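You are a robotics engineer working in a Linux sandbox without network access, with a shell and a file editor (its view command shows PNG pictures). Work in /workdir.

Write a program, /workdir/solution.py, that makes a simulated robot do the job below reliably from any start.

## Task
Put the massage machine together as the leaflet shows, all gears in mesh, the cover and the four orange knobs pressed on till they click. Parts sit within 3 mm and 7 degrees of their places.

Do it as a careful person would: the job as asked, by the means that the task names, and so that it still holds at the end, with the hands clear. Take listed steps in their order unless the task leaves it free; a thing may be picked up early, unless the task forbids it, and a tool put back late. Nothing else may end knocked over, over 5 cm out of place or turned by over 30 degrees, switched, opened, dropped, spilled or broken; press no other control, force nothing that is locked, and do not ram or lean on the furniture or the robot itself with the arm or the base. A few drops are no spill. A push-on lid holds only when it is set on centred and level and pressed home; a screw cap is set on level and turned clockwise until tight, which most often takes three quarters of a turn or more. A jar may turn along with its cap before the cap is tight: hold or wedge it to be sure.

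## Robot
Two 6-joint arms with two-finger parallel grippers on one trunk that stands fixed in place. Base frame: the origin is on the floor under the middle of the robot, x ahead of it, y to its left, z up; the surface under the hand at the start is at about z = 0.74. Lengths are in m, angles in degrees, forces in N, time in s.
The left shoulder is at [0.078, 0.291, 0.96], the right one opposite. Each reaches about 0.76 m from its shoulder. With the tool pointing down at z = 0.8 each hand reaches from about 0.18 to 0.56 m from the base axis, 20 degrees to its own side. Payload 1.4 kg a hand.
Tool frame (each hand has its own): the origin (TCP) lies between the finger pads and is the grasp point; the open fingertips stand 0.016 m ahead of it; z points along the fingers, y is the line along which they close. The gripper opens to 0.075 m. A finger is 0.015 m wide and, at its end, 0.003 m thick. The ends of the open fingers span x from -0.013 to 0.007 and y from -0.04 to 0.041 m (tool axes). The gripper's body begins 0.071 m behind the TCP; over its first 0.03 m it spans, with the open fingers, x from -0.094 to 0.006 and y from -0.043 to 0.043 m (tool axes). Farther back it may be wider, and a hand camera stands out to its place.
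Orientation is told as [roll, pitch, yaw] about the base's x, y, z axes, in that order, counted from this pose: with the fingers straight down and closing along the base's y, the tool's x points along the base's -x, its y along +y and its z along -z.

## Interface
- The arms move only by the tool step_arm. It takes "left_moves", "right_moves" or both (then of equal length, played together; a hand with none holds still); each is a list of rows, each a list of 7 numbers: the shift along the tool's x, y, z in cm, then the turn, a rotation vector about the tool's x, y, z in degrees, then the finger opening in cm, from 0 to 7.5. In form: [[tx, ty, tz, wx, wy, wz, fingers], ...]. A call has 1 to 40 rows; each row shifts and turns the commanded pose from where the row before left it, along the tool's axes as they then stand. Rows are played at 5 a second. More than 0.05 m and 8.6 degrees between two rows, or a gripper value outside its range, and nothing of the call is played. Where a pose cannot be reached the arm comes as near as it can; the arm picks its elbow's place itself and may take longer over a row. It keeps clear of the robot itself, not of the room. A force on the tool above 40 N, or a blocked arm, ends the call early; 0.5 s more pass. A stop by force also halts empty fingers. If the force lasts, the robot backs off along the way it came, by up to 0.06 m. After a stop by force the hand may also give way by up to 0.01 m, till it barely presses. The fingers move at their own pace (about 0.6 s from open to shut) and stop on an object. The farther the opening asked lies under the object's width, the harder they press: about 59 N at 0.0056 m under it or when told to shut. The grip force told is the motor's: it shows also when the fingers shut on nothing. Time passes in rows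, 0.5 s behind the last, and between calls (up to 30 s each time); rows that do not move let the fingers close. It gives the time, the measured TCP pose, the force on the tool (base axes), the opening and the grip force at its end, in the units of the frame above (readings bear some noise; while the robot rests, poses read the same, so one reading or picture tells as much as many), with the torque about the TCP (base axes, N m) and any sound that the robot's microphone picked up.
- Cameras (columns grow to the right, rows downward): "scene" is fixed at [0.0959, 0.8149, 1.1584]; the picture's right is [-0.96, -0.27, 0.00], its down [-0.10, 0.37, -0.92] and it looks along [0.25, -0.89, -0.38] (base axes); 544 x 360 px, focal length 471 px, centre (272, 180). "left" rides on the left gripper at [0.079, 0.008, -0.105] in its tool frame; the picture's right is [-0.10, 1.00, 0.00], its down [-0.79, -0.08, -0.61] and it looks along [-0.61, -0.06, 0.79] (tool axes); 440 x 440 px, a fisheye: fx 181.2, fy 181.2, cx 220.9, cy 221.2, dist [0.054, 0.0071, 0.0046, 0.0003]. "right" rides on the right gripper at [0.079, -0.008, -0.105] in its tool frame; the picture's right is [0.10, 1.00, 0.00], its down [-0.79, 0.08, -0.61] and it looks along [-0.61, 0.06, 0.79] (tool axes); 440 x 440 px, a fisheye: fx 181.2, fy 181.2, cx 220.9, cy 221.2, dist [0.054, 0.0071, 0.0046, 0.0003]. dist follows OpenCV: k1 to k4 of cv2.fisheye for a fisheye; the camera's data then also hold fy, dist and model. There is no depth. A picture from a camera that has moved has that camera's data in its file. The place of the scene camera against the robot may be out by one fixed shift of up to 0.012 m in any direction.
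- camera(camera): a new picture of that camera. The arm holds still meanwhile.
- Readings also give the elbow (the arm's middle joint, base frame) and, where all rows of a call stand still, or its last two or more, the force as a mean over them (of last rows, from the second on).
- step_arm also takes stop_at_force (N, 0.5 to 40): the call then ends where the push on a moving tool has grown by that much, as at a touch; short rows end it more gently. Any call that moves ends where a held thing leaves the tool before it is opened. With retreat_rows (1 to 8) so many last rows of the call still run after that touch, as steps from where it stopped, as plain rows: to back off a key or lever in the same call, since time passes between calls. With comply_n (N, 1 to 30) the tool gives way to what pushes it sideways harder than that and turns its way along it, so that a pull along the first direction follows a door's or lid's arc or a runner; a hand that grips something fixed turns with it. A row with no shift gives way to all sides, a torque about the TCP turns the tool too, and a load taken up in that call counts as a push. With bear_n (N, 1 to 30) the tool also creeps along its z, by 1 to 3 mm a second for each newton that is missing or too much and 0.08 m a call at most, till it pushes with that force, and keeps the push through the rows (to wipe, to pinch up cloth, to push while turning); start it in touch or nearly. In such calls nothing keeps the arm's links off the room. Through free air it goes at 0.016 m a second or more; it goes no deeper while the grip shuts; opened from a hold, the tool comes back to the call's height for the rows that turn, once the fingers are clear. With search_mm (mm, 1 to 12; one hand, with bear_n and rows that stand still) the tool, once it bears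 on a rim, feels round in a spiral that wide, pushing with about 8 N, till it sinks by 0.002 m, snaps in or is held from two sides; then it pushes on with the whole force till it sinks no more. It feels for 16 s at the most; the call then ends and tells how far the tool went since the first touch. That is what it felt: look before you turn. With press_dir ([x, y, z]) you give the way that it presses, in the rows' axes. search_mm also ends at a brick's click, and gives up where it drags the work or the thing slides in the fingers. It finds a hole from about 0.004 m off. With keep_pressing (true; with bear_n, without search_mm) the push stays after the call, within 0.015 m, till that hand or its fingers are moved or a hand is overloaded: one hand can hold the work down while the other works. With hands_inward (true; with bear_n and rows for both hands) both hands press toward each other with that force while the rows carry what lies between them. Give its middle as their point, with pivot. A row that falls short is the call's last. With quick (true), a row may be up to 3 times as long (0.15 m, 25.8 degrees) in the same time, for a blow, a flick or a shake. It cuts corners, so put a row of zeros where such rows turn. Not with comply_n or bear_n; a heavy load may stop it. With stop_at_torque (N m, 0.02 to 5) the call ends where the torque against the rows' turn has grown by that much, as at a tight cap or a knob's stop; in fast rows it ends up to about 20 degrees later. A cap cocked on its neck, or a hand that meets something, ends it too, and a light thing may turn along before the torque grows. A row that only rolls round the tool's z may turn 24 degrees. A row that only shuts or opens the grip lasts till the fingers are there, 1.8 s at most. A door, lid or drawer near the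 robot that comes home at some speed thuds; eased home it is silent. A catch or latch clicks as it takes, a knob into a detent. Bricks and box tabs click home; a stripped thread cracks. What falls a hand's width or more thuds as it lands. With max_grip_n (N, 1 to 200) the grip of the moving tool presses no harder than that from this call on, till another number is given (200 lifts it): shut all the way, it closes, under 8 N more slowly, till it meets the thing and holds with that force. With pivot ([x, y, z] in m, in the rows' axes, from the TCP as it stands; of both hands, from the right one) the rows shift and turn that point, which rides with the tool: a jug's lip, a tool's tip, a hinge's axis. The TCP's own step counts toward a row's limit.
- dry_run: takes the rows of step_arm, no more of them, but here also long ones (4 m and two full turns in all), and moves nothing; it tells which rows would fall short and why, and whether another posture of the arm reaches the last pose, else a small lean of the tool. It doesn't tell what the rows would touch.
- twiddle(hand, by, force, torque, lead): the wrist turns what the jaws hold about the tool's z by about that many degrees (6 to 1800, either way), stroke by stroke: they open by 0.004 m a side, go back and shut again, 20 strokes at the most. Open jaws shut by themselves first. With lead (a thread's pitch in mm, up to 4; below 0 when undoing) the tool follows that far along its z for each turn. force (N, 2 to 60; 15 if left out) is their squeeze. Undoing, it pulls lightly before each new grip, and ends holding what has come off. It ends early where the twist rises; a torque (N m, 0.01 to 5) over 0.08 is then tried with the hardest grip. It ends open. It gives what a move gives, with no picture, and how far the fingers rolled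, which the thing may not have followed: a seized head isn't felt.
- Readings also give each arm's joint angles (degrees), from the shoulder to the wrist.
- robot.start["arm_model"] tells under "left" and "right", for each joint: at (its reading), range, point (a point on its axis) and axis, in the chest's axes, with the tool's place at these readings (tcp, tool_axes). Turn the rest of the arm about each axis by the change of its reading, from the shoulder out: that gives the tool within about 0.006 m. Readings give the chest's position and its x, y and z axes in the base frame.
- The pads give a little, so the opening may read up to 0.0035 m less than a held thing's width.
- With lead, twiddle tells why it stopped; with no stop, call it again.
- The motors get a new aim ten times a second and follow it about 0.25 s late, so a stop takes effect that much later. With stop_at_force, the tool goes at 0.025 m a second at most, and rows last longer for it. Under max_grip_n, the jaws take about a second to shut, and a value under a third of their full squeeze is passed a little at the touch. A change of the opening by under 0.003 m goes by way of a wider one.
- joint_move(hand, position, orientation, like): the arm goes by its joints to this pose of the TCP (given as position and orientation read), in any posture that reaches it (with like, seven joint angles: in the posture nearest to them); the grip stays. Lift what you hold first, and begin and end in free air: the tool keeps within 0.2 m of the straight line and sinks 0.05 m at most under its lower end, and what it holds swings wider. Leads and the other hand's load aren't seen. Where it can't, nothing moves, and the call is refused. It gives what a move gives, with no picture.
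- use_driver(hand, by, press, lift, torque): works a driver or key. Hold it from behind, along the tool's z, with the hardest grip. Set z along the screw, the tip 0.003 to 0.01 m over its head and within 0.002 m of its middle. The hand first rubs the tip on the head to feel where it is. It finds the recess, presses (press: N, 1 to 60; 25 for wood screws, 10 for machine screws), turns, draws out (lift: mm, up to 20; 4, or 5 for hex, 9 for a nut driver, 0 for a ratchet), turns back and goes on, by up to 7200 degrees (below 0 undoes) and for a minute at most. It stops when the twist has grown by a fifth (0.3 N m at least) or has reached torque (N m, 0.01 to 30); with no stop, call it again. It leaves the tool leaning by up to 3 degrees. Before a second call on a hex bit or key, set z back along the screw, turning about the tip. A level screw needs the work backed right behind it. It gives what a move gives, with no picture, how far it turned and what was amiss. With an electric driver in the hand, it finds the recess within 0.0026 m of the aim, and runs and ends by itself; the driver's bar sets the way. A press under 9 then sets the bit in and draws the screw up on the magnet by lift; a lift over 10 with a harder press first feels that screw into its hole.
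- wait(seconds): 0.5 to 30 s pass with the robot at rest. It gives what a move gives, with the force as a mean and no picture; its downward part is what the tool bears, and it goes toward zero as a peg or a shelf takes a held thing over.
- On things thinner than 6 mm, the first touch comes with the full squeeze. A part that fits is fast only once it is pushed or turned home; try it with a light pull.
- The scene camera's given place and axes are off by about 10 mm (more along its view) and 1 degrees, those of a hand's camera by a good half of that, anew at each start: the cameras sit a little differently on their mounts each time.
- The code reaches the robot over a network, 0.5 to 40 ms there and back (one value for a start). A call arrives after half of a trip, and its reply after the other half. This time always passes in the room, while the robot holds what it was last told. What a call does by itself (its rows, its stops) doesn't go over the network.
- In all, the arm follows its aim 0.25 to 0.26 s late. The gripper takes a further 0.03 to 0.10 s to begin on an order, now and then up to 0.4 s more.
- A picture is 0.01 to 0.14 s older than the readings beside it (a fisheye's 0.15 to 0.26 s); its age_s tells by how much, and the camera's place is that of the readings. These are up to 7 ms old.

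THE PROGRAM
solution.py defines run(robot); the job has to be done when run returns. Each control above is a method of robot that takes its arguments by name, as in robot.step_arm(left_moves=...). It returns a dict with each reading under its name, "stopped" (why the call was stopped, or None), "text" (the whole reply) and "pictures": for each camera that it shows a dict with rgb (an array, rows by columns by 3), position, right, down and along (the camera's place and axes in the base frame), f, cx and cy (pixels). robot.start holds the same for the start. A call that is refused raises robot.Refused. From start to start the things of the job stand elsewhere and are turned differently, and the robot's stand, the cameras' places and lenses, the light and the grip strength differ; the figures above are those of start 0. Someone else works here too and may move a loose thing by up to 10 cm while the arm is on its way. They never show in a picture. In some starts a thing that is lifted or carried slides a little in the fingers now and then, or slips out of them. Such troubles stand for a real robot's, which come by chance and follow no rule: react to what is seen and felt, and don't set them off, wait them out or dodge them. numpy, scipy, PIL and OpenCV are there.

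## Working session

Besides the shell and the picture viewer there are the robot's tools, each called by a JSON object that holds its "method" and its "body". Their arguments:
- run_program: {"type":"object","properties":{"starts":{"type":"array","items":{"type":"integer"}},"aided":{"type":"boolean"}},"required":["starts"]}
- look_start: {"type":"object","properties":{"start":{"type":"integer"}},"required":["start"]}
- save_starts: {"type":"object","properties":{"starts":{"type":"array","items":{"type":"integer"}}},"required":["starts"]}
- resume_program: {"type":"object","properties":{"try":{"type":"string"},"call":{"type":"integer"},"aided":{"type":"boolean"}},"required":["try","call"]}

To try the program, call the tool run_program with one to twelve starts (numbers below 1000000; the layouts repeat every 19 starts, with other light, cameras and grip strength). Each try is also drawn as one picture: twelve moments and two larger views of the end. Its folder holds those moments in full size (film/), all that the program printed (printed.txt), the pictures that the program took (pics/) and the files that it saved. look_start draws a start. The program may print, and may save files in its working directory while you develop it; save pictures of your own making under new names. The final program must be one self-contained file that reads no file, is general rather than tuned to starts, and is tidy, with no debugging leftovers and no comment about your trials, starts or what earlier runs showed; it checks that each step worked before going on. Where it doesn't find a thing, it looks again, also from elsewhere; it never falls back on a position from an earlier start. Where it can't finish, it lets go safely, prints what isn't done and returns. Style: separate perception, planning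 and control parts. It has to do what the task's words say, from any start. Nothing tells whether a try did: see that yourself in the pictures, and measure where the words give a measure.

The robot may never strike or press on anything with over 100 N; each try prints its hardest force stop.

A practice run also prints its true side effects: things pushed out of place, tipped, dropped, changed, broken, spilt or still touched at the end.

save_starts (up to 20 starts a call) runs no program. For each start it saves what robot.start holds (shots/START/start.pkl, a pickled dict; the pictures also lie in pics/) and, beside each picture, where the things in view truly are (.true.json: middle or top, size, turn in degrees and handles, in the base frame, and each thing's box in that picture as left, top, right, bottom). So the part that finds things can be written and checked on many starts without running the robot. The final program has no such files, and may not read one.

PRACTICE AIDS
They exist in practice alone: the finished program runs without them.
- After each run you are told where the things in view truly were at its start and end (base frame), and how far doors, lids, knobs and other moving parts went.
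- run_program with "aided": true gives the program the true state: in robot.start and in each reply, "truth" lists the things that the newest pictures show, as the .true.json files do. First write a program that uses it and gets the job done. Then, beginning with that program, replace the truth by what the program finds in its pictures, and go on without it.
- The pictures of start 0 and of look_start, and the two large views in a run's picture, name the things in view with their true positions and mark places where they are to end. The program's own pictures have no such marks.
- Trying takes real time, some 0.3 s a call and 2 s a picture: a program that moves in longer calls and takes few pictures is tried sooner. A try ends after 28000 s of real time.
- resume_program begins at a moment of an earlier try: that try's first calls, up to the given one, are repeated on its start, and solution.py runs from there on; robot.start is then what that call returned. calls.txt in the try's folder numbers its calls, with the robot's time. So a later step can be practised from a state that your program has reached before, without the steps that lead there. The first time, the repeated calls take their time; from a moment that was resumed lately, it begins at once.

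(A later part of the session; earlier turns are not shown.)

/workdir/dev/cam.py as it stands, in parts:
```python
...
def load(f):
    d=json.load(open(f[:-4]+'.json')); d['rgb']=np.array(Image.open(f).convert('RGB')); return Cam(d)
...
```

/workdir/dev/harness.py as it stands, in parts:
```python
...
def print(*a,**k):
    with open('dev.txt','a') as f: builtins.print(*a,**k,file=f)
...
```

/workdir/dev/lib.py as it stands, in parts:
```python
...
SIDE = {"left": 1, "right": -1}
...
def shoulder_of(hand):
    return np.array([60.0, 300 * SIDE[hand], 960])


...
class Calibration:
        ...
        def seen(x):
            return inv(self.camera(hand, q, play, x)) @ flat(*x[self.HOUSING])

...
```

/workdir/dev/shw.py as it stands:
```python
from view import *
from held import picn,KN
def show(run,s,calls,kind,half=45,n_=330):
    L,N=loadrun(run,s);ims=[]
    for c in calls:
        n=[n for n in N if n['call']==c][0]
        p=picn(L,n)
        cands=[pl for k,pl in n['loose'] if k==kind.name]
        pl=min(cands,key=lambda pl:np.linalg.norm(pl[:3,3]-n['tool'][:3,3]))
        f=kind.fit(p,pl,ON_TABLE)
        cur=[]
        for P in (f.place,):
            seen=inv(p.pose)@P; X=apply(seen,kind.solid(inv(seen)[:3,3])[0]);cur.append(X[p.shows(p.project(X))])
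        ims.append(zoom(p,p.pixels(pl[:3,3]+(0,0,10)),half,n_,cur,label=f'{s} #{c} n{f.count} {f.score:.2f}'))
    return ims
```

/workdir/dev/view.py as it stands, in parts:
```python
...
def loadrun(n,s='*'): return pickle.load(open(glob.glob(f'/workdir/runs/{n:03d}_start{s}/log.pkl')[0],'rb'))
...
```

{"method": "run_program", "body": {"starts": [9,3,1,14,28,22,33,30,21,27,25,36], "aided": true}}

```text
start 9: the program ran to its end; ended at 852 s after 463 calls; force stops 0; side effects: none; picture: runs/023_start9/film.png
truly, at the start (base frame, m): machine housing middle [0.508, -0.111, 0.765], turned -88.0 degrees; gear motor middle [0.363, 0.058, 0.76], turned 20.0 degrees; battery pack middle [0.694, -0.258, 0.757], turned 179.0 degrees; idler gear middle [0.446, 0.069, 0.75], turned 137.0 degrees; drive gear middle [0.653, 0.149, 0.761], turned -177.0 degrees; kneading disc middle [0.657, 0.01, 0.751], turned -82.0 degrees; idler gear middle [0.708, -0.386, 0.75], turned 59.0 degrees; drive gear middle [0.662, -0.116, 0.761], turned -20.0 degrees; kneading disc middle [0.418, 0.21, 0.751], turned 115.0 degrees; massage knob middle [0.368, -0.076, 0.753], turned 85.0 degrees; massage knob middle [0.573, 0.176, 0.753], turned -153.0 degrees; massage knob middle [0.377, -0.14, 0.753], turned 106.0 degrees; massage knob middle [0.381, -0.205, 0.753], turned 81.0 degrees; machine cover middle [0.511, -0.377, 0.752], turned -14.0 degrees
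truly, at the end (base frame, m): machine housing middle [0.508, -0.111, 0.765], turned -88.0 degrees; kneading disc middle [0.51, -0.171, 0.809], turned -169.0 degrees; kneading disc middle [0.505, -0.051, 0.809], turned 92.0 degrees; massage knob middle [0.507, -0.079, 0.819], turned 176.0 degrees; massage knob middle [0.538, -0.166, 0.819], turned -136.0 degrees; massage knob middle [0.482, -0.176, 0.819], turned 124.0 degrees; massage knob middle [0.504, -0.022, 0.819], turned 158.0 degrees; machine cover middle [0.508, -0.111, 0.798], turned -88.0 degrees

start 3: the program ran to its end; ended at 626 s after 416 calls; force stops 0; side effects: none; picture: runs/023_start3/film.png
truly, at the start (base frame, m): machine housing middle [0.312, 0.049, 0.765], turned -88.0 degrees; gear motor middle [0.435, 0.051, 0.76], turned -83.0 degrees; battery pack middle [0.544, -0.244, 0.757], turned -5.0 degrees; idler gear middle [0.474, 0.216, 0.75], turned -73.0 degrees; drive gear middle [0.463, 0.127, 0.761], turned -75.0 degrees; kneading disc middle [0.352, 0.252, 0.751], turned -90.0 degrees; idler gear middle [0.445, -0.233, 0.75], turned -77.0 degrees; drive gear middle [0.458, -0.144, 0.761], turned -114.0 degrees; kneading disc middle [0.225, 0.304, 0.751], turned -17.0 degrees; massage knob middle [0.537, 0.279, 0.753], turned -67.0 degrees; massage knob middle [0.179, 0.14, 0.753], turned 106.0 degrees; massage knob middle [0.206, 0.213, 0.753], turned 65.0 degrees; massage knob middle [0.188, -0.021, 0.753], turned 20.0 degrees; machine cover middle [0.267, -0.185, 0.752], turned 4.0 degrees; machine leaflet middle [0.642, 0.023, 0.873], turned -84.0 degrees
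truly, at the end (base frame, m): machine housing middle [0.312, 0.049, 0.765], turned -88.0 degrees; kneading disc middle [0.309, 0.11, 0.809], turned 93.0 degrees; kneading disc middle [0.314, -0.011, 0.809], turned 11.0 degrees; massage knob middle [0.308, 0.138, 0.819], turned 130.0 degrees; massage knob middle [0.31, 0.081, 0.819], turned -10.0 degrees; massage knob middle [0.342, -0.006, 0.819], turned 68.0 degrees; massage knob middle [0.286, -0.017, 0.819], turned 71.0 degrees; machine cover middle [0.312, 0.049, 0.798], turned -87.0 degrees; green plug middle [0.409, -0.624, 0.748], turned 1.0 degrees; black plug middle [0.493, -0.626, 0.748], turned 1.0 degrees; yellow plug middle [0.579, -0.624, 0.748], turned 179.0 degrees

start 1: the program ran to its end; ended at 649 s after 424 calls; force stops 0; side effects: none; picture: runs/023_start1/film.png
truly, at the start (base frame, m): machine housing middle [0.455, 0.02, 0.765], turned -90.0 degrees; gear motor middle [0.435, 0.348, 0.76], turned -136.0 degrees; battery pack middle [0.603, -0.156, 0.757], turned -115.0 degrees; idler gear middle [0.575, 0.36, 0.75], turned -84.0 degrees; drive gear middle [0.588, 0.143, 0.761], turned -94.0 degrees; kneading disc middle [0.519, 0.254, 0.751], turned -87.0 degrees; idler gear middle [0.654, -0.265, 0.75], turned -45.0 degrees; drive gear middle [0.587, -0.024, 0.761], turned -91.0 degrees; kneading disc middle [0.405, 0.221, 0.751], turned -99.0 degrees; massage knob middle [0.324, 0.098, 0.753], turned -166.0 degrees; massage knob middle [0.581, 0.073, 0.753], turned 4.0 degrees; massage knob middle [0.309, 0.043, 0.753], turned 154.0 degrees; massage knob middle [0.331, -0.05, 0.753], turned 100.0 degrees; machine cover middle [0.432, -0.221, 0.752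], turned 166.0 degrees
truly, at the end (base frame, m): machine housing middle [0.455, 0.02, 0.765], turned -90.0 degrees; kneading disc middle [0.456, -0.04, 0.809], turned -174.0 degrees; kneading disc middle [0.455, 0.081, 0.809], turned 93.0 degrees; massage knob middle [0.456, 0.053, 0.819], turned -165.0 degrees; massage knob middle [0.484, -0.037, 0.819], turned 49.0 degrees; massage knob middle [0.428, -0.043, 0.819], turned 107.0 degrees; massage knob middle [0.454, 0.11, 0.819], turned 163.0 degrees; machine cover middle [0.455, 0.02, 0.798], turned 90.0 degrees; green plug middle [0.559, -0.624, 0.748], turned 1.0 degrees

start 14: the program ran to its end; ended at 495 s after 348 calls; force stops 0; side effects: none; picture: runs/023_start14/film.png
truly, at the start (base frame, m): machine housing middle [0.405, 0.078, 0.765], turned -90.0 degrees; gear motor middle [0.518, 0.092, 0.76], turned -108.0 degrees; battery pack middle [0.574, -0.128, 0.757], turned 83.0 degrees; idler gear middle [0.585, 0.072, 0.75], turned -58.0 degrees; drive gear middle [0.578, 0.201, 0.761], turned -91.0 degrees; kneading disc middle [0.484, 0.303, 0.751], turned -178.0 degrees; idler gear middle [0.629, -0.219, 0.75], turned -59.0 degrees; drive gear middle [0.564, -0.019, 0.761], turned 174.0 degrees; kneading disc middle [0.407, 0.439, 0.751], turned 173.0 degrees; massage knob middle [0.333, 0.321, 0.753], turned 57.0 degrees; massage knob middle [0.277, 0.204, 0.753], turned -166.0 degrees; massage knob middle [0.28, 0.113, 0.753], turned 117.0 degrees; massage knob middle [0.276, 0.028, 0.753], turned 103.0 degrees; machine cover middle [0.37, -0.147, 0.752], turned -3.0 degrees
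truly, at the end (base frame, m): machine housing middle [0.405, 0.078, 0.765], turned -90.0 degrees; kneading disc middle [0.404, 0.018, 0.809], turned -172.0 degrees; kneading disc middle [0.406, 0.139, 0.809], turned 90.0 degrees; massage knob middle [0.406, 0.167, 0.819], turned -33.0 degrees; massage knob middle [0.406, 0.11, 0.819], turned 73.0 degrees; massage knob middle [0.433, 0.022, 0.819], turned -105.0 degrees; massage knob middle [0.376, 0.014, 0.819], turned -105.0 degrees; machine cover middle [0.405, 0.078, 0.798], turned -91.0 degrees; green plug middle [0.509, -0.574, 0.748], turned 1.0 degrees; black plug middle [0.593, -0.576, 0.748], turned 1.0 degrees

start 28: the program ran to its end; ended at 1523 s after 715 calls; force stops 0; side effects: none; picture: runs/023_start28/film.png
truly, at the start (base frame, m): machine housing middle [0.508, -0.111, 0.765], turned -88.0 degrees; gear motor middle [0.363, 0.058, 0.76], turned 20.0 degrees; battery pack middle [0.694, -0.258, 0.757], turned 179.0 degrees; idler gear middle [0.446, 0.069, 0.75], turned 137.0 degrees; drive gear middle [0.653, 0.149, 0.761], turned -177.0 degrees; kneading disc middle [0.657, 0.01, 0.751], turned -82.0 degrees; idler gear middle [0.708, -0.386, 0.75], turned 59.0 degrees; drive gear middle [0.662, -0.116, 0.761], turned -20.0 degrees; kneading disc middle [0.418, 0.21, 0.751], turned 115.0 degrees; massage knob middle [0.368, -0.076, 0.753], turned 85.0 degrees; massage knob middle [0.573, 0.176, 0.753], turned -153.0 degrees; massage knob middle [0.377, -0.14, 0.753], turned 106.0 degrees; massage knob middle [0.381, -0.205, 0.753], turned 81.0 degrees; machine cover middle [0.511, -0.377, 0.752], turned -14.0 degrees
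truly, at the end (base frame, m): machine housing middle [0.508, -0.111, 0.765], turned -88.0 degrees; gear motor middle [0.535, -0.095, 0.767], turned 3.0 degrees; battery pack middle [0.465, -0.113, 0.764], turned 93.0 degrees; idler gear middle [0.507, -0.095, 0.777], turned 139.0 degrees; drive gear middle [0.653, 0.149, 0.761], turned -177.0 degrees; kneading disc middle [0.657, 0.01, 0.751], turned -82.0 degrees; idler gear middle [0.816, -0.35, 0.75], turned 161.0 degrees; drive gear middle [0.662, -0.116, 0.761], turned -20.0 degrees; kneading disc middle [0.418, 0.21, 0.751], turned 115.0 degrees; massage knob middle [0.368, -0.076, 0.753], turned 85.0 degrees; massage knob middle [0.573, 0.176, 0.753], turned -153.0 degrees; massage knob middle [0.377, -0.14, 0.753], turned 106.0 degrees; massage knob middle [0.381, -0.205, 0.753], turned 81.0 degrees; machine cover middle [0.511, -0.377, 0.752], turned -14.0 degrees

start 22: the program ran to its end; ended at 557 s after 393 calls; force stops 0; side effects: none; picture: runs/023_start22/film.png
truly, at the start (base frame, m): machine housing middle [0.312, 0.049, 0.765], turned -88.0 degrees; gear motor middle [0.435, 0.051, 0.76], turned -83.0 degrees; battery pack middle [0.544, -0.244, 0.757], turned -5.0 degrees; idler gear middle [0.474, 0.215, 0.75], turned -73.0 degrees; drive gear middle [0.463, 0.127, 0.761], turned -75.0 degrees; kneading disc middle [0.352, 0.252, 0.751], turned -90.0 degrees; idler gear middle [0.445, -0.233, 0.75], turned -77.0 degrees; drive gear middle [0.458, -0.145, 0.761], turned -114.0 degrees; kneading disc middle [0.226, 0.304, 0.751], turned -17.0 degrees; massage knob middle [0.537, 0.279, 0.753], turned -67.0 degrees; massage knob middle [0.179, 0.139, 0.753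], turned 106.0 degrees; massage knob middle [0.206, 0.213, 0.753], turned 65.0 degrees; massage knob middle [0.188, -0.021, 0.753], turned 20.0 degrees; machine cover middle [0.267, -0.185, 0.752], turned 4.0 degrees; machine leaflet middle [0.642, 0.022, 0.873], turned -84.0 degrees
truly, at the end (base frame, m): machine housing middle [0.312, 0.049, 0.765], turned -88.0 degrees; kneading disc middle [0.309, 0.109, 0.809], turned -86.0 degrees; kneading disc middle [0.314, -0.012, 0.809], turned 14.0 degrees; massage knob middle [0.311, 0.08, 0.819], turned 148.0 degrees; massage knob middle [0.287, -0.018, 0.819], turned 174.0 degrees; massage knob middle [0.342, -0.005, 0.819], turned 71.0 degrees; massage knob middle [0.307, 0.137, 0.819], turned -98.0 degrees; machine cover middle [0.312, 0.049, 0.798], turned -87.0 degrees; green plug middle [0.409, -0.624, 0.748], turned 1.0 degrees; black plug middle [0.493, -0.626, 0.748], turned 1.0 degrees; yellow plug middle [0.579, -0.624, 0.748], turned 179.0 degrees

start 33: the program ran to its end; ended at 478 s after 327 calls; force stops 0; side effects: none; picture: runs/023_start33/film.png
truly, at the start (base frame, m): machine housing middle [0.405, 0.078, 0.765], turned -90.0 degrees; gear motor middle [0.518, 0.092, 0.76], turned -108.0 degrees; battery pack middle [0.574, -0.128, 0.757], turned 83.0 degrees; idler gear middle [0.585, 0.072, 0.75], turned -58.0 degrees; drive gear middle [0.578, 0.201, 0.761], turned -91.0 degrees; kneading disc middle [0.484, 0.303, 0.751], turned -178.0 degrees; idler gear middle [0.629, -0.219, 0.75], turned -59.0 degrees; drive gear middle [0.564, -0.019, 0.761], turned 174.0 degrees; kneading disc middle [0.407, 0.439, 0.751], turned 173.0 degrees; massage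 knob middle [0.333, 0.321, 0.753], turned 57.0 degrees; massage knob middle [0.277, 0.204, 0.753], turned -166.0 degrees; massage knob middle [0.28, 0.113, 0.753], turned 117.0 degrees; massage knob middle [0.276, 0.028, 0.753], turned 103.0 degrees; machine cover middle [0.37, -0.147, 0.752], turned -3.0 degrees
truly, at the end (base frame, m): machine housing middle [0.405, 0.078, 0.765], turned -90.0 degrees; kneading disc middle [0.404, 0.018, 0.809], turned -169.0 degrees; kneading disc middle [0.406, 0.139, 0.809], turned -89.0 degrees; massage knob middle [0.406, 0.11, 0.819], turned -34.0 degrees; massage knob middle [0.405, 0.167, 0.819], turned 57.0 degrees; massage knob middle [0.432, 0.023, 0.819], turned -106.0 degrees; massage knob middle [0.376, 0.012, 0.819], turned -103.0 degrees; machine cover middle [0.405, 0.078, 0.798], turned -90.0 degrees; green plug middle [0.509, -0.574, 0.748], turned 1.0 degrees; black plug middle [0.593, -0.576, 0.748], turned 1.0 degrees

start 30: the program ran to its end; ended at 538 s after 366 calls; force stops 0; side effects: none; picture: runs/023_start30/film.png
truly, at the start (base frame, m): machine housing middle [0.454, -0.046, 0.765], turned -90.0 degrees; gear motor middle [0.588, -0.023, 0.76], turned -39.0 degrees; battery pack middle [0.723, -0.332, 0.757], turned 137.0 degrees; idler gear middle [0.59, 0.192, 0.75], turned -105.0 degrees; drive gear middle [0.615, 0.108, 0.761], turned -29.0 degrees; kneading disc middle [0.479, 0.175, 0.751], turned -101.0 degrees; idler gear middle [0.619, -0.3, 0.75], turned -91.0 degrees; drive gear middle [0.635, -0.114, 0.761], turned -78.0 degrees; kneading disc middle [0.37, 0.125, 0.751], turned -90.0 degrees; massage knob middle [0.33, 0.018, 0.753],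 turned 69.0 degrees; massage knob middle [0.317, -0.058, 0.753], turned 122.0 degrees; massage knob middle [0.372, 0.201, 0.753], turned 88.0 degrees; massage knob middle [0.335, -0.13, 0.753], turned 145.0 degrees; machine cover middle [0.46, -0.278, 0.752], turned 9.0 degrees
truly, at the end (base frame, m): machine housing middle [0.455, -0.046, 0.765], turned -90.0 degrees; kneading disc middle [0.455, 0.014, 0.809], turned -90.0 degrees; kneading disc middle [0.455, -0.105, 0.809], turned -173.0 degrees; massage knob middle [0.483, -0.102, 0.819], turned 96.0 degrees; massage knob middle [0.455, -0.014, 0.819], turned -164.0 degrees; massage knob middle [0.455, 0.043, 0.819], turned -4.0 degrees; massage knob middle [0.427, -0.109, 0.819], turned 159.0 degrees; machine cover middle [0.455, -0.046, 0.798], turned -90.0 degrees

start 21: the program ran to its end; ended at 546 s after 360 calls; force stops 0; side effects: none; picture: runs/023_start21/film.png
truly, at the start (base frame, m): machine housing middle [0.464, -0.048, 0.765], turned -90.0 degrees; gear motor middle [0.588, 0.016, 0.76], turned -130.0 degrees; battery pack middle [0.586, -0.285, 0.757], turned -75.0 degrees; idler gear middle [0.473, 0.249, 0.75], turned 174.0 degrees; drive gear middle [0.604, 0.204, 0.761], turned -63.0 degrees; kneading disc middle [0.488, 0.125, 0.751], turned -90.0 degrees; idler gear middle [0.656, -0.302, 0.75], turned -56.0 degrees; drive gear middle [0.638, -0.11, 0.761], turned 67.0 degrees; kneading disc middle [0.364, 0.248, 0.751], turned 99.0 degrees; massage knob middle [0.328, 0.031, 0.753], turned -59.0 degrees; massage knob middle [0.331, -0.086, 0.753], turned -91.0 degrees; massage knob middle [0.428, -0.243, 0.753], turned -54.0 degrees; massage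 knob middle [0.413, 0.113, 0.753], turned -169.0 degrees; machine cover middle [0.423, -0.374, 0.752], turned 5.0 degrees
truly, at the end (base frame, m): machine housing middle [0.464, -0.048, 0.765], turned -90.0 degrees; kneading disc middle [0.464, -0.108, 0.809], turned -166.0 degrees; kneading disc middle [0.464, 0.012, 0.809], turned 93.0 degrees; massage knob middle [0.462, 0.041, 0.819], turned -134.0 degrees; massage knob middle [0.465, -0.016, 0.819], turned 2.0 degrees; massage knob middle [0.436, -0.115, 0.819], turned -33.0 degrees; massage knob middle [0.492, -0.102, 0.819], turned 172.0 degrees; machine cover middle [0.464, -0.048, 0.798], turned 91.0 degrees

start 27: the program ran to its end; ended at 511 s after 364 calls; force stops 0; side effects: none; picture: runs/023_start27/film.png
truly, at the start (base frame, m): machine housing middle [0.311, -0.06, 0.765], turned -90.0 degrees; gear motor middle [0.472, -0.017, 0.76], turned -95.0 degrees; battery pack middle [0.503, -0.251, 0.757], turned 111.0 degrees; idler gear middle [0.443, 0.209, 0.75], turned -81.0 degrees; drive gear middle [0.458, 0.115, 0.761], turned -32.0 degrees; kneading disc middle [0.338, 0.125, 0.751], turned -90.0 degrees; idler gear middle [0.506, -0.322, 0.75], turned 123.0 degrees; drive gear middle [0.466, -0.174, 0.761], turned -91.0 degrees; kneading disc middle [0.227, 0.135, 0.751], turned -102.0 degrees; massage knob middle [0.238, 0.24, 0.753], turned -2.0 degrees; massage knob middle [0.19, -0.021, 0.753], turned 100.0 degrees; massage knob middle [0.281, -0.206, 0.753], turned -147.0 degrees; massage knob middle [0.21, -0.328, 0.753], turned 80.0 degrees; machine cover middle [0.348, -0.371, 0.752], turned 73.0 degrees; machine leaflet middle [0.639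, 0.045, 0.873], turned -95.0 degrees
truly, at the end (base frame, m): machine housing middle [0.311, -0.06, 0.765], turned -90.0 degrees; kneading disc middle [0.311, 0.0, 0.809], turned -88.0 degrees; kneading disc middle [0.311, -0.121, 0.809], turned -173.0 degrees; massage knob middle [0.283, -0.124, 0.819], turned 133.0 degrees; massage knob middle [0.31, 0.028, 0.819], turned 8.0 degrees; massage knob middle [0.312, -0.029, 0.819], turned 17.0 degrees; massage knob middle [0.339, -0.117, 0.819], turned 79.0 degrees; machine cover middle [0.311, -0.06, 0.798], turned 90.0 degrees; green plug middle [0.409, -0.724, 0.748], turned 1.0 degrees; black plug middle [0.493, -0.726, 0.748], turned 1.0 degrees

start 25: the program ran to its end; ended at 568 s after 379 calls; force stops 0; side effects: none; picture: runs/023_start25/film.png
truly, at the start (base frame, m): machine housing middle [0.461, -0.01, 0.765], turned -90.0 degrees; gear motor middle [0.584, 0.042, 0.76], turned -81.0 degrees; battery pack middle [0.647, -0.002, 0.757], turned -110.0 degrees; idler gear middle [0.548, 0.138, 0.75], turned 16.0 degrees; drive gear middle [0.631, 0.133, 0.761], turned -99.0 degrees; kneading disc middle [0.53, 0.233, 0.751], turned 8.0 degrees; idler gear middle [0.607, -0.247, 0.75], turned -40.0 degrees; drive gear middle [0.6, -0.08, 0.761], turned -90.0 degrees; kneading disc middle [0.378, 0.179, 0.751], turned -93.0 degrees; massage knob middle [0.393, 0.257, 0.753], turned -176.0 degrees; massage knob middle [0.345, 0.018, 0.753], turned -24.0 degrees; massage knob middle [0.637, -0.186, 0.753], turned -41.0 degrees; massage knob middle [0.324, -0.108, 0.753], turned -160.0 degrees; machine cover middle [0.434, -0.29, 0.752], turned -20.0 degrees
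truly, at the end (base frame, m): machine housing middle [0.461, -0.01, 0.765], turned -90.0 degrees; kneading disc middle [0.462, -0.07, 0.809], turned 3.0 degrees; kneading disc middle [0.461, 0.05, 0.809], turned 91.0 degrees; massage knob middle [0.461, 0.078, 0.819], turned 93.0 degrees; massage knob middle [0.49, -0.069, 0.819], turned -14.0 degrees; massage knob middle [0.433, -0.072, 0.819], turned -10.0 degrees; massage knob middle [0.462, 0.021, 0.819], turned 121.0 degrees; machine cover middle [0.461, -0.01, 0.798], turned -90.0 degrees; green plug middle [0.559, -0.674, 0.748], turned 1.0 degrees

start 36: the program ran to its end; ended at 601 s after 387 calls; force stops 0; side effects: none; picture: runs/023_start36/film.png
truly, at the start (base frame, m): machine housing middle [0.468, -0.119, 0.765], turned -89.0 degrees; gear motor middle [0.614, 0.069, 0.76], turned -159.0 degrees; battery pack middle [0.638, -0.268, 0.757], turned -31.0 degrees; idler gear middle [0.55, 0.148, 0.75], turned 29.0 degrees; drive gear middle [0.62, -0.014, 0.761], turned 122.0 degrees; kneading disc middle [0.443, 0.214, 0.751], turned 3.0 degrees; idler gear middle [0.621, -0.399, 0.75], turned -90.0 degrees; drive gear middle [0.614, -0.108, 0.761], turned -90.0 degrees; kneading disc middle [0.38, 0.092, 0.751], turned 163.0 degrees; massage knob middle [0.517, 0.063, 0.753], turned -44.0 degrees; massage knob middle [0.341, -0.01, 0.753], turned -43.0 degrees; massage knob middle [0.329, -0.089, 0.753], turned 74.0 degrees; massage knob middle [0.325, -0.144, 0.753], turned 86.0 degrees; machine cover middle [0.44, -0.335, 0.752], turned 6.0 degrees
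truly, at the end (base frame, m): machine housing middle [0.468, -0.119, 0.765], turned -89.0 degrees; kneading disc middle [0.47, -0.179, 0.809], turned -168.0 degrees; kneading disc middle [0.467, -0.058, 0.809], turned -92.0 degrees; massage knob middle [0.498, -0.173, 0.819], turned -39.0 degrees; massage knob middle [0.442, -0.185, 0.819], turned -80.0 degrees; massage knob middle [0.466, -0.086, 0.819], turned 165.0 degrees; massage knob middle [0.468, -0.029, 0.819], turned 103.0 degrees; machine cover middle [0.468, -0.119, 0.798], turned -89.0 degrees
```

```bash
cd /workdir; export OMP_NUM_THREADS=1 OPENBLAS_NUM_THREADS=1; cp -r src src_v4; python dev/sum.py 23; grep -n -E "PICK|Trying|Stopped|stock|loose" runs/023_start28/dev.txt | cut -c1-200 | head -50
```

```text
1:  batR30w:b motL0:l [the motor is not between the fingers.]l [the motor is no longer in its place.] motL0:b idlL0:b idlR40*: [the idler was not gripped.] idlR40*: idlL10:b driL20:b driR30:gb covR20:nn!b disL0:b disL20:b knoL0:bp! knoL10:bp! knoL10:bwbp! knoL20:!b
3:  batR0w:bwb motL0: [the motor slipped out of the fingers.] motL0:b idlL0:b idlR0:b knoR-4*:lg knoR-4*:lg driL0:b driR0:b covR0:nn!b disL0:b disL-8:b knoL0:bp! knoL0:bp! knoL10:bp! knoL-8:lg!b
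9:  batR40*: batR0w:b motR20:b idlR20:b idlR50*:g idlR0:b driL40*: driR0:b [no drive gear was found within reach.] driR40*:g driR10:b covR10:nnb!b disL30:b disL50*:g disR10:b knoR20:b!w knoR20:bp! knoR10:bp! knoL20*: knoR10:bp!
14:  batR20w:b motL10:b idlL30:b idlR20:b driL20:bl driL20:b covR10:nn!b disL0:nnbn disL0:b knoL0:bp! knoL0:bp! knoL10:!b knoL10:bp!
21:  batR20w:bw motL30:gb idlL20:b idlR30:b driL20:b driR30:b covR10:nn!b disL10:b disL30*: disR0:b knoR10:bp! knoL10:!b knoR10:bp! knoR20:bp!
22:  batR0w:b motL0:b idlL0:b idlR0:b knoR0*:lg knoR-4*:lg driL0:b driR0:b covR0:nnb!w disL0:b disL-8:b knoL0:bp! knoL0:bp! knoL-8:lg!b knoR-8:lgbp!
25:  batL50w*:g batL10w:bw motL30: [the motor was not gripped.] motL30:b idlL10:b idlR20:b driR30:gb driL30:b covR10:nn!b disL0:b disL20:b knoL10:bp! knoL0:bp! knoR10:bp! knoR30:bpp!
27:  batR0w:b motR0:b idlR0:b idlL10:b knoL0*:lg driL0:b driR0:b covR0:nn!b disR0:b disR0:b knoR0:bp! knoL0:bp! knoL0:bp! knoR-8:!b
28:  batR40*: batR0w:b motR20:b idlR20:b idlR50*: [the idler was not gripped.]l [the idler is no longer in its place.] {missing ['idler']} {missing ['idler']} {missing ['idler']} [no idler was found within reach.] {missing ['idler']} {missing ['idler']} {missing ['idler']} [no idler was found within reach.] {missing ['idler']} {missing ['idler']} {missing ['idler']} [no idler was found within reach.] {missing ['idler']} {missing ['idler']} {missing ['idler']} [no idler was found within reach.] {missing ['idler']} {missing ['idler']} {missing ['idler']} [no idler was found within reach.] {missing ['idler']} {missing ['idler']} {missing ['idler']} [no idler was found within reach.] {missing ['idler']} {missing ['idler']} {missing ['idler']} [Stopped, because no idler was found within reach. Not in place: idler,]
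30:  batR50*: batR20:bb motR30:gb idlR20:b idlL20:b driL30:b driR30:b covR10:nn!b disL10:b disR20:b knoR10:bp! knoL10:bp! knoR10:bp! knoR10:!b
33:  batR20w:b motL0:b idlR20:b idlL30:b driL20:b driL30:b covR10:nnb!w disL0:b disL0:b knoL0:bp! knoL0:!b knoL10:bp! knoL10:bp!
36:  batR30:bw motL30:b idlL30:b idlR20:b driR30:gbn driR40*:g driR20:b covR0:nn!b disR10:b disL0*: disR0:b knoR10:bp! knoR10:bp! knoR10:bp! knoR30:bp!
1:stock [('bat', 697, -262), ('mot', 368, 56), ('idl', 450, 67), ('idl', 713, -390), ('dri', 660, 146), ('dri', 667, -118), ('cov', 513, -381), ('dis', 424, 207), ('dis', 661, 6), ('kno', 579, 173), (
2:  #31 loose True [ 696.7 -261.3] -1 true-est [-1.9  1.2 -0.9  0.6  0. ]
3:#31 t77 PICK battery right lean 40 heading -1 width 22 cost 3.3 via table
4:  #33 loose True [ 696.8 -261.4] -1 true-est [-2.   1.1 -0.9  0.6  0. ]
9:  #50 loose True [381.9 -16. ] 48 true-est [ 0.7 -2.7  0.1  0.7  0. ]
10:#50 t107 PICK battery right lean 0 heading 137 width 52 cost 0.3 
11:  #52 loose True [381.7 -16. ] 48 true-est [ 0.7 -2.6  0.1  0.3  0. ]
25:  #73 loose True [367.1  56.6] -17 true-est [ 0.9 -1.7  0.4  1.1  0. ]
26:#73 t139 PICK motor right lean 20 heading 58 width 14 cost 1.2 
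27:  #75 loose True [367.2  57. ] -18 true-est [ 1.4 -1.8  0.6  2.3  0. ]
41:  #94 loose True [451.4  67.1] 17 true-est [ 0.3 -3.1 -0.6  0.4  0. ]
42:#94 t174 PICK idler right lean 20 heading 17 width 16 cost 2.2 
43:  #96 loose True [451.6  67.4] 16 true-est [ 0.7 -3.2 -0.3  1.3  0. ]
57:  #117 loose True [ 708.4 -389.4] -2 true-est [-1.7  3.3  0.2  0.8  0. ]
58:#117 t208 PICK idler right lean 50 heading 14 width 16 cost 4.1 via table
59:  #119 loose True [ 708.5 -389. ] -1 true-est [-1.2  3.2 -0.4  0.6  0. ]
63:Trying again, because the idler was not gripped.
64:  #126 loose False [ 708.5 -389. ] -1 true-est [-33.4 112.4  -0.4  12.6   0. ]
65:Trying again, because the idler is no longer in its place.
66:stock [('dri', 658, 146), ('dri', 666, -119), ('cov', 514, -381), ('dis', 422, 208), ('dis', 663, 6), ('kno', 578, 173), ('kno', 370, -78), ('kno', 381, -142), ('kno', 384, -206)] housing [ 510.7 -
67:stock [('dri', 666, -119), ('dri', 658, 146), ('cov', 512, -381), ('dis', 423, 208), ('dis', 663, 5), ('kno', 579, 172), ('kno', 370, -78), ('kno', 379, -142), ('kno', 383, -207)] housing [ 510.5 -
69:stock [('dri', 666, -120), ('dri', 657, 146), ('cov', 513, -380), ('dis', 422, 207), ('dis', 660, 6), ('kno', 578, 172), ('kno', 379, -143), ('kno', 382, -207), ('kno', 370, -78)] housing [ 510.5 -
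70:Trying again, because no idler was found within reach.
72:stock [('dri', 659, 146), ('dri', 667, -120), ('cov', 513, -381), ('dis', 423, 207), ('dis', 662, 5), ('kno', 372, -78), ('kno', 578, 173), ('kno', 384, -206), ('kno', 381, -142)] housing [ 511.  -
75:stock [('dri', 658, 146), ('dri', 667, -119), ('cov', 514, -379), ('dis', 423, 207), ('dis', 661, 6), ('kno', 579, 173), ('kno', 372, -77), ('kno', 385, -206), ('kno', 381, -142)] housing [ 511.  -
78:stock [('dri', 658, 145), ('dri', 666, -120), ('cov', 513, -381), ('dis', 423, 207), ('dis', 661, 6), ('kno', 579, 173), ('kno', 384, -206), ('kno', 371, -78), ('kno', 381, -142)] housing [ 510.9 -
79:Trying again, because no idler was found within reach.
82:stock [('dri', 660, 145), ('dri', 666, -119), ('cov', 514, -380), ('dis', 424, 207), ('dis', 663, 6), ('kno', 372, -78), ('kno', 578, 173), ('kno', 381, -142), ('kno', 385, -207)] housing [ 510.9 -
85:stock [('dri', 660, 145), ('dri', 665, -119), ('cov', 513, -381), ('dis', 424, 207), ('dis', 660, 6), ('kno', 578, 173), ('kno', 380, -143), ('kno', 371, -79), ('kno', 383, -208)] housing [ 511.  -
89:stock [('dri', 660, 145), ('dri', 666, -119), ('cov', 514, -381), ('dis', 424, 207), ('dis', 662, 5), ('kno', 578, 173), ('kno', 371, -78), ('kno', 380, -143), ('kno', 383, -207)] housing [ 510.9 -
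90:Trying again, because no idler was found within reach.
92:stock [('dri', 658, 146), ('dri', 667, -120), ('cov', 512, -381), ('dis', 423, 207), ('dis', 661, 6), ('kno', 578, 173), ('kno', 372, -79), ('kno', 379, -143), ('kno', 384, -208)] housing [ 511.  -
95:stock [('dri', 660, 147), ('dri', 668, -119), ('cov', 514, -381), ('dis', 423, 207), ('dis', 661, 6), ('kno', 578, 173), ('kno', 372, -79), ('kno', 380, -143), ('kno', 385, -206)] housing [ 511.  -
99:stock [('dri', 658, 146), ('dri', 666, -120), ('cov', 513, -381), ('dis', 423, 207), ('dis', 661, 6), ('kno', 578, 173), ('kno', 371, -78), ('kno', 383, -207), ('kno', 381, -142)] housing [ 511.  -
100:Trying again, because no idler was found within reach.
103:stock [('dri', 659, 146), ('dri', 667, -120), ('cov', 513, -381), ('dis', 423, 207), ('dis', 661, 6), ('kno', 578, 172), ('kno', 371, -78), ('kno', 383, -207), ('kno', 379, -143)] housing [ 510.9 
107:stock [('dri', 659, 146), ('dri', 667, -120), ('cov', 512, -381), ('dis', 424, 207), ('dis', 661, 5), ('kno', 578, 172), ('kno', 380, -142), ('kno', 384, -207), ('kno', 371, -78)] housing [ 510.9 
111:stock [('dri', 659, 145), ('dri', 667, -120), ('cov', 513, -381), ('dis', 424, 207), ('dis', 662, 5), ('kno', 579, 172), ('kno', 380, -143), ('kno', 383, -207), ('kno', 372, -78)] housing [ 510.9 
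112:Trying again, because no idler was found within reach.
113:stock [('dri', 660, 147), ('dri', 667, -120), ('cov', 512, -381), ('dis', 662, 5), ('dis', 423, 208), ('kno', 578, 172), ('kno', 371, -79), ('kno', 380, -143), ('kno', 383, -208)] housing [ 510.8 
114:stock [('dri', 659, 145), ('dri', 666, -119), ('cov', 512, -382), ('dis', 424, 207), ('dis', 661, 6), ('kno', 578, 172), ('kno', 371, -79), ('kno', 379, -143), ('kno', 383, -207)] housing [ 510.8 
116:stock [('dri', 659, 145), ('dri', 667, -120), ('cov', 513, -381), ('dis', 662, 6), ('dis', 424, 207), ('kno', 579, 172), ('kno', 371, -79), ('kno', 380, -142), ('kno', 383, -207)] housing [ 510.9 
117:Trying again, because no idler was found within reach.
118:stock [('dri', 660, 145), ('dri', 667, -118), ('cov', 514, -381), ('dis', 425, 207), ('dis', 662, 5), ('kno', 579, 172), ('kno', 372, -79), ('kno', 380, -142), ('kno', 385, -207)] housing [ 511.2 
119:stock [('dri', 660, 145), ('dri', 667, -121), ('cov', 513, -381), ('dis', 424, 207), ('dis', 663, 6), ('kno', 580, 172), ('kno', 373, -78), ('kno', 385, -207), ('kno', 382, -143)] housing [ 511.2 
120:stock [('dri', 660, 145), ('dri', 666, -121), ('cov', 513, -381), ('dis', 424, 206), ('dis', 663, 5), ('kno', 579, 171), ('kno', 371, -78), ('kno', 379, -142), ('kno', 384, -207)] housing [ 511.1 
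121:Stopped, because no idler was found within reach. Not in place: idler, drive gear, drive gear, cover, disc, disc, knob, knob, knob, knob.
```

```bash
cd /workdir; export OMP_NUM_THREADS=1 OPENBLAS_NUM_THREADS=1; sed -n 57,65p runs/023_start28/dev.txt | cut -c1-200; for s in 1 25; do grep -B6 -A2 "not gripped" runs/023_start$s/dev.txt | cut -c1-170; done; grep -B9 -A2 "motor slipped" runs/023_start3/dev.txt | cut -c1-170; grep -B4 -A6 "motor is not between" runs/023_start1/dev.txt | cut -c1-170; cat > dev/calls.py <<'E'
from shw import *
run,s,a,b=map(int,sys.argv[1:5]);L,N=loadrun(run,s)
for c in range(a,b+1):
    name,k,r=L[c]
    h=next((x for x in SIDE if x+'_moves' in k),k.get('hand') or k.get('camera'))
    if h+'_position' in r: print(c,name,h[0],len(k.get(h+'_moves',[])),r['time'],np.array(r[h+'_position'])*1e3,r[h+'_orientation'],'F',r[h+'_wrist_force'],'w',r[h+'_grip_width']*1e3,r.get('heard') or '',r.get('stopped') or '')
    else: print(c,name,[(t['centre'],t['yaw'],t['tilt']) for t in r.get('truth') or [] if sys.argv[5:] and sys.argv[5] in t['name']])
E
cd dev; python calls.py 23 28 116 126 idler | cut -c1-200
```

```text
  #117 loose True [ 708.4 -389.4] -2 true-est [-1.7  3.3  0.2  0.8  0. ]
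#117 t208 PICK idler right lean 50 heading 14 width 16 cost 4.1 via table
  #119 loose True [ 708.5 -389. ] -1 true-est [-1.2  3.2 -0.4  0.6  0. ]
  #119 trim [-0.6 -0.7 -1.8] -> [-0.6 -0.7 -1.8] [ 0.1 -0.2  0.3] n 0
  #120 trim [-1.  -0.8 -1. ] -> [-1.  -0.8 -1. ] [0.1 0.2 0.2] n 0
  #120 at grasp [ 1.5 -0.5] z -0.9
Trying again, because the idler was not gripped.
  #126 loose False [ 708.5 -389. ] -1 true-est [-33.4 112.4  -0.4  12.6   0. ]
Trying again, because the idler is no longer in its place.
  #142 loose True [ 654.7 -264. ] -14 true-est [-1.6  1.9 -0.1 -0.1  0. ]
#142 t248 PICK idler right lean 40 heading -14 width 16 cost 4.0 via table
  #144 loose True [ 655.  -263.8] -14 true-est [-1.4  1.5 -0.4 -0.2  0. ]
  #145 trim [ 1.8 -0.9  2.9] -> [-1.   0.3 -0.6] [-0.4  0.1  0.1] n 1
  #146 trim [-1.  -1.8 -1.8] -> [-1.  -1.8 -1.8] [0.3 0.3 0. ] n 0
  #146 at grasp [ 1.5 -1.9] z -1.8
Trying again, because the idler was not gripped.
  #152 loose True [ 656.1 -265.6] -14 true-est [-2.2  1.4  1.   0.8  0. ]
#152 t263 PICK idler right lean 40 heading 16 width 16 cost 4.0 via table
  #74 loose True [578.5  45.3] -9 true-est [-0.6 -0.1 -0.   0.2  0. ]
#74 t143 PICK motor left lean 30 heading -9 width 14 cost 3.0 
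  #76 loose True [579.4  44.9] -9 true-est [-1.  -1.   0.5  0.6  0. ]
  #77 trim [-1.7 -1.3  4.1] -> [-0.1  0.6  1. ] [-0.6 -0.4  0.2] n 1
  #80 trim [-2.3  1.4 -1.9] -> [-1.4  0.4 -2.5] [0.  0.4 0.6] n 2
  #80 at grasp [2.4 0.2] z -2.4
Trying again, because the motor was not gripped.
  #86 loose True [582.6  45.2] -11 true-est [ 0.3 -0.2  0.1 -0.6  0. ]
#86 t158 PICK motor left lean 30 heading -54 width 14 cost 3.0 
  #57 home? battery [-0.  -0.   0.3 -0.   0.   0.6] true [ 0.5 -1.3  0.4  0.   1. ]
DONE battery [ 0.   0.1 -0.4 -0.1 -0.1 -0.3] true [ 0.5 -1.3  0.4  0.   0. ]
  #64 loose True [430.1  59.8] -10 true-est [-1.6  0.2  0.3  0.2  0. ]
#64 t118 PICK motor left lean 0 heading -9 width 14 cost 0.0 
  #66 loose True [430.1  59.5] -10 true-est [-1.6  0.3  0.4  0.1  0. ]
  #66 trim [-1.   1.   2.2] -> [-1.   1.   2.2] [ 0.3 -0.1 -0.1] n 0
  #67 trim [-0.3  0.4 -0.2] -> [-0.3  0.4 -0.2] [0.  0.1 0. ] n 0
  #67 at grasp [0.4 0.3] z -0.2
  #69 gripped True w12.6 [-0.9  0.4 46.9]
Trying again, because the motor slipped out of the fingers.
  votes [  7.2  -7.  -16.1 -17.2 -10.4   0.6]
  votes [  6.9   4.2  -5.8  -9.7 -12.2  -4.2]
DONE battery [-0.3  0.1  0.6 -0.2 -0.1  0.1] true [-0.  -0.2  0.4  0.   0. ]
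  #59 loose True [432.1 348.6] 9 true-est [ 0.  -1.9 -0.2 -0.3  0. ]
#59 t106 PICK motor left lean 0 heading 23 width 14 cost 0.3 
  #61 loose False [432.1 348.6] 9 true-est [-29.   82.1  -0.2  -0.3   0. ]
Trying again, because the motor is not between the fingers.
  #66 loose False [432.1 348.6] 9 true-est [-29.   82.1  -0.2  -0.3   0. ]
Trying again, because the motor is no longer in its place.
  votes [ 13.7   1.4 -12.1 -15.6 -13.3   2.5]
  votes [ 13.7  -0.9 -22.9 -30.5 -27.5  -4.7]
  votes [ 20.4   3.1 -33.5 -44.8 -39.2  -7.9]
  votes [  3.8  -6.8 -10.9 -11.2  -5.9  -0.1]
116 step_arm r 16 207.7 [ 705.2 -392.6  813.7] [0.1, -51.0, 13.9] F [-0.1, -0.5, 2.3] w 25.5  
117 camera [([0.507, -0.095, 0.777], 139.0, 0), ([0.708, -0.386, 0.75], 59.0, 0)]
118 step_arm r 7 209.7 [ 698.4 -388.5  779.2] [1.0, -50.6, 12.9] F [-4.3, 0.9, 2.2] w 25.5  
119 camera [([0.507, -0.095, 0.777], 139.0, 0), ([0.708, -0.386, 0.75], 59.0, 0)]
120 step_arm r 5 211.3 [ 698.  -388.2  765.5] [0.9, -50.2, 13.2] F [-7.1, 2.1, 3.0] w 25.5  
121 step_arm r 2 212.4 [ 699.7 -388.4  766.7] [0.5, -50.7, 13.7] F [-6.0, 0.9, 2.5] w 0.0  
122 step_arm r 2 214.3 [ 699.6 -389.4  767.4] [0.6, -50.7, 13.5] F [-0.7, 0.6, 0.4] w 25.9  
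123 step_arm r 9 216.7 [ 699.7 -389.2  811.7] [0.6, -50.7, 13.5] F [-1.6, 0.2, -3.9] w 25.9  
124 dry_run [([0.507, -0.095, 0.777], 139.0, 0), ([0.816, -0.35, 0.75], 161.0, 0)]
125 step_arm r 12 223.8 [ 699.5 -381.1  806.4] [0.7, -49.9, -31.5] F [1.9, -1.5, -0.7] w 25.9  
126 camera [([0.507, -0.095, 0.777], 139.0, 0), ([0.816, -0.35, 0.75], 161.0, 0)]
```

```bash
cd /workdir/dev; export OMP_NUM_THREADS=1 OPENBLAS_NUM_THREADS=1; python calls.py 23 25 77 82 motor | cut -c1-160; python calls.py 23 1 145 148 idler | cut -c1-160; python calls.py 23 3 68 72 motor | cut -c1-160; grep -B12 -A8 "no drive gear" ../runs/023_start9/dev.txt | grep -v trim| cut -c1-230; cat > moved.py <<'E'
from shw import *
for d in sorted(g for r in sys.argv[1:] for g in glob.glob(f'/workdir/runs/{int(r):03d}_start*')):
    L,N=pickle.load(open(d+'/log.pkl','rb'));seen=[];o=[]
    picked=[]
    for n in N:
        T=L[n['call']][2].get('truth') or []
        if n['load']: picked.append(n['load'][0][:4]);continue
        for t in T:
            c=np.array(t['centre'])*1e3
            if any(w in t['name'] for w in('plug','leaflet')) or t['foot_top_z'][0]>.742: continue
            if not any(k==t['name'] and np.linalg.norm(c-p)<15 for k,p in seen):
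                if n['call']>28 and not any(p in t['name'] for p in picked): o.append(f"{t['name'][-8:]}#{n['call']} {c[:2].round()} r{min(np.linalg.norm(c[:2]-shoulder_of(h)[:2]) for h in SIDE):.0f}")
                seen.append((t['name'],c))
    if o: print(d[-11:],*o)
E
python moved.py 21 22 23
```

```text
77 step_arm l 3 146.4 [578.5  43.2 804.1] [-0.4, -30.9, -9.7] F [6.3, -4.8, 0.6] w 23.2  
78 step_arm l 6 148.2 [575.8  43.1 785.8] [-0.4, -30.0, -9.9] F [-2.9, 0.6, 1.3] w 23.2  
79 step_arm l 3 149.4 [581.2  40.  787.8] [-1.6, -31.2, -9.1] F [9.3, -5.8, 0.7] w 23.2  
80 step_arm l 3 150.5 [576.7  42.7 785.1] [-0.9, -30.0, -10.1] F [-2.1, 0.2, 1.3] w 23.2  
81 step_arm l 2 151.6 [576.6  42.3 785.2] [-0.8, -30.0, -10.2] F [-0.8, 0.4, 2.1] w 16.5  
82 step_arm l 2 152.5 [577.1  42.5 784.6] [-1.0, -30.1, -10.1] F [-4.2, 2.8, 0.1] w 23.5  
145 step_arm r 3 250.7 [ 647.6 -263.2  773. ] [-0.3, -37.5, -12.8] F [0.4, -0.7, 1.6] w 25.7  
146 step_arm r 3 251.8 [ 648.1 -264.8  757.4] [-1.2, -37.4, -12.6] F [-4.4, -1.0, 1.0] w 25.7  
147 step_arm r 2 252.9 [ 649.  -264.9  758. ] [-1.1, -37.7, -12.7] F [-5.7, -1.4, 2.2] w 21.8  
148 step_arm r 2 253.9 [ 650.6 -264.4  759.6] [-1.0, -37.9, -12.7] F [2.1, 0.4, 0.0] w 25.7  
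68 step_arm l 2 122.6 [429.9  38.8 788.6] [-5.6, -3.0, -9.3] F [-0.8, 0.7, 2.1] w 12.6  
69 camera [([0.435, 0.051, 0.76], -83.0, 0)]
70 step_arm l 6 124.4 [429.7  39.4 813.2] [-5.3, -2.4, -9.3] F [0.1, 0.3, -3.7] w 0.0  
71 step_arm l 2 125.5 [431.6  38.9 819.1] [-5.7, -3.2, -9.2] F [-0.6, -0.2, -1.3] w 23.0  
72 step_arm l 8 127.7 [431.3  39.9 863.9] [-5.7, -3.3, -9.1] F [-0.4, 0.5, -2.9] w 23.0  
  #175 at grasp [0.2 0.2] z 0.2
  votes [  89.9    0.1  -87.9 -114.9  -83.5   13.7]
  #177 gripped True w20.7 [-0.7 -0.2 29.2]
  #181 look est [ 0.2  1.6 35.1  0.   0.2 -0.1] true [-0.8  1.1 34.8  0.8  1. ] F [-8.6 -3.9 -1.8] w20.7
  #181 held est [ 0.4  1.6 35.2  0.8  0.4  0. ] true [-0.8  1.1 34.8  0.8  1. ] F [-8.6 -3.9 -1.8] w20.7
  #183 look est [-0.6 -2.2 16.4  0.1  0.   0.1] true [-1.  -2.9 15.8  0.8  2. ] F [-0.2  0.2  1.5] w20.7
  #183 held est [-0.5 -2.2 16.5  0.5  0.1  0. ] true [-1.  -2.9 15.8  0.8  2. ] F [-0.2  0.2  1.5] w20.7
  #187 bear6 est [-0.1  0.3  0.3  0.4  0.7  0.1] true  F [ 3.7  1.7 -0.6] w20.7
  #188 look est [ 0.6 -0.1  0.5  0.5  0.6  0.1] true [ 0.1 -0.9 -0.2  0.8  2. ] F [ 3.7  1.7 -0.6] w20.7
  #188 home? drive gear [ 0.4 -0.1  1.5  0.3  0.3  0.1] true [ 0.1 -0.9 -0.2  0.8  2. ]
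DONE drive gear [ 0.4 -0.3  0.8  0.9  0.3  0. ] true [-0.9 -0.9 -0.2  0.8  0. ]
Trying again, because no drive gear was found within reach.
stock [('dri', 665, -117), ('cov', 515, -378), ('dis', 420, 208), ('dis', 660, 9), ('kno', 577, 174), ('kno', 370, -76), ('kno', 385, -205), ('kno', 380, -140)] housing [ 510.2 -110.9] -88 missing []
  votes [  1.8 -10.6 -22.  -22.8 -19.1 -10.9]
  #222 loose True [ 664.9 -115.4] 70 true-est [-0.6 -0.6 -0.6  0.9  0. ]
  votes [  3.  -22.7 -46.7 -45.4 -37.5 -21.9]
  #225 loose True [ 665.2 -116.1] 69 true-est [-1.3 -0.9 -0.3  1.   0. ]
#225 t443 PICK drive gear right lean 40 heading 25 width 22 cost 3.6 via table
  votes [ 14.2 -10.2 -48.6 -53.6 -45.7 -18.3]
  #227 loose True [ 664.5 -116.2] 73 true-est [-1.4 -0.2  0.7 -2.3  0. ]
/021_start7 back pad#222 [ 835. -840.] r945
022_start18 ive gear#139 [447.  48.] r462
/022_start4 ive gear#69 [566. -41.] r568
/022_start9 back pad#176 [ 885. -790.] r960
/023_start1 ar motor#61 [519. 377.] r465 back pad#152 [ 835. -640.] r846
023_start14 ive gear#31 [544.  33.] r553
023_start22 back pad#33 [ 685. -640.] r711
023_start28 back pad#117 [ 885. -790.] r960
/023_start9 back pad#115 [ 885. -790.] r960
```

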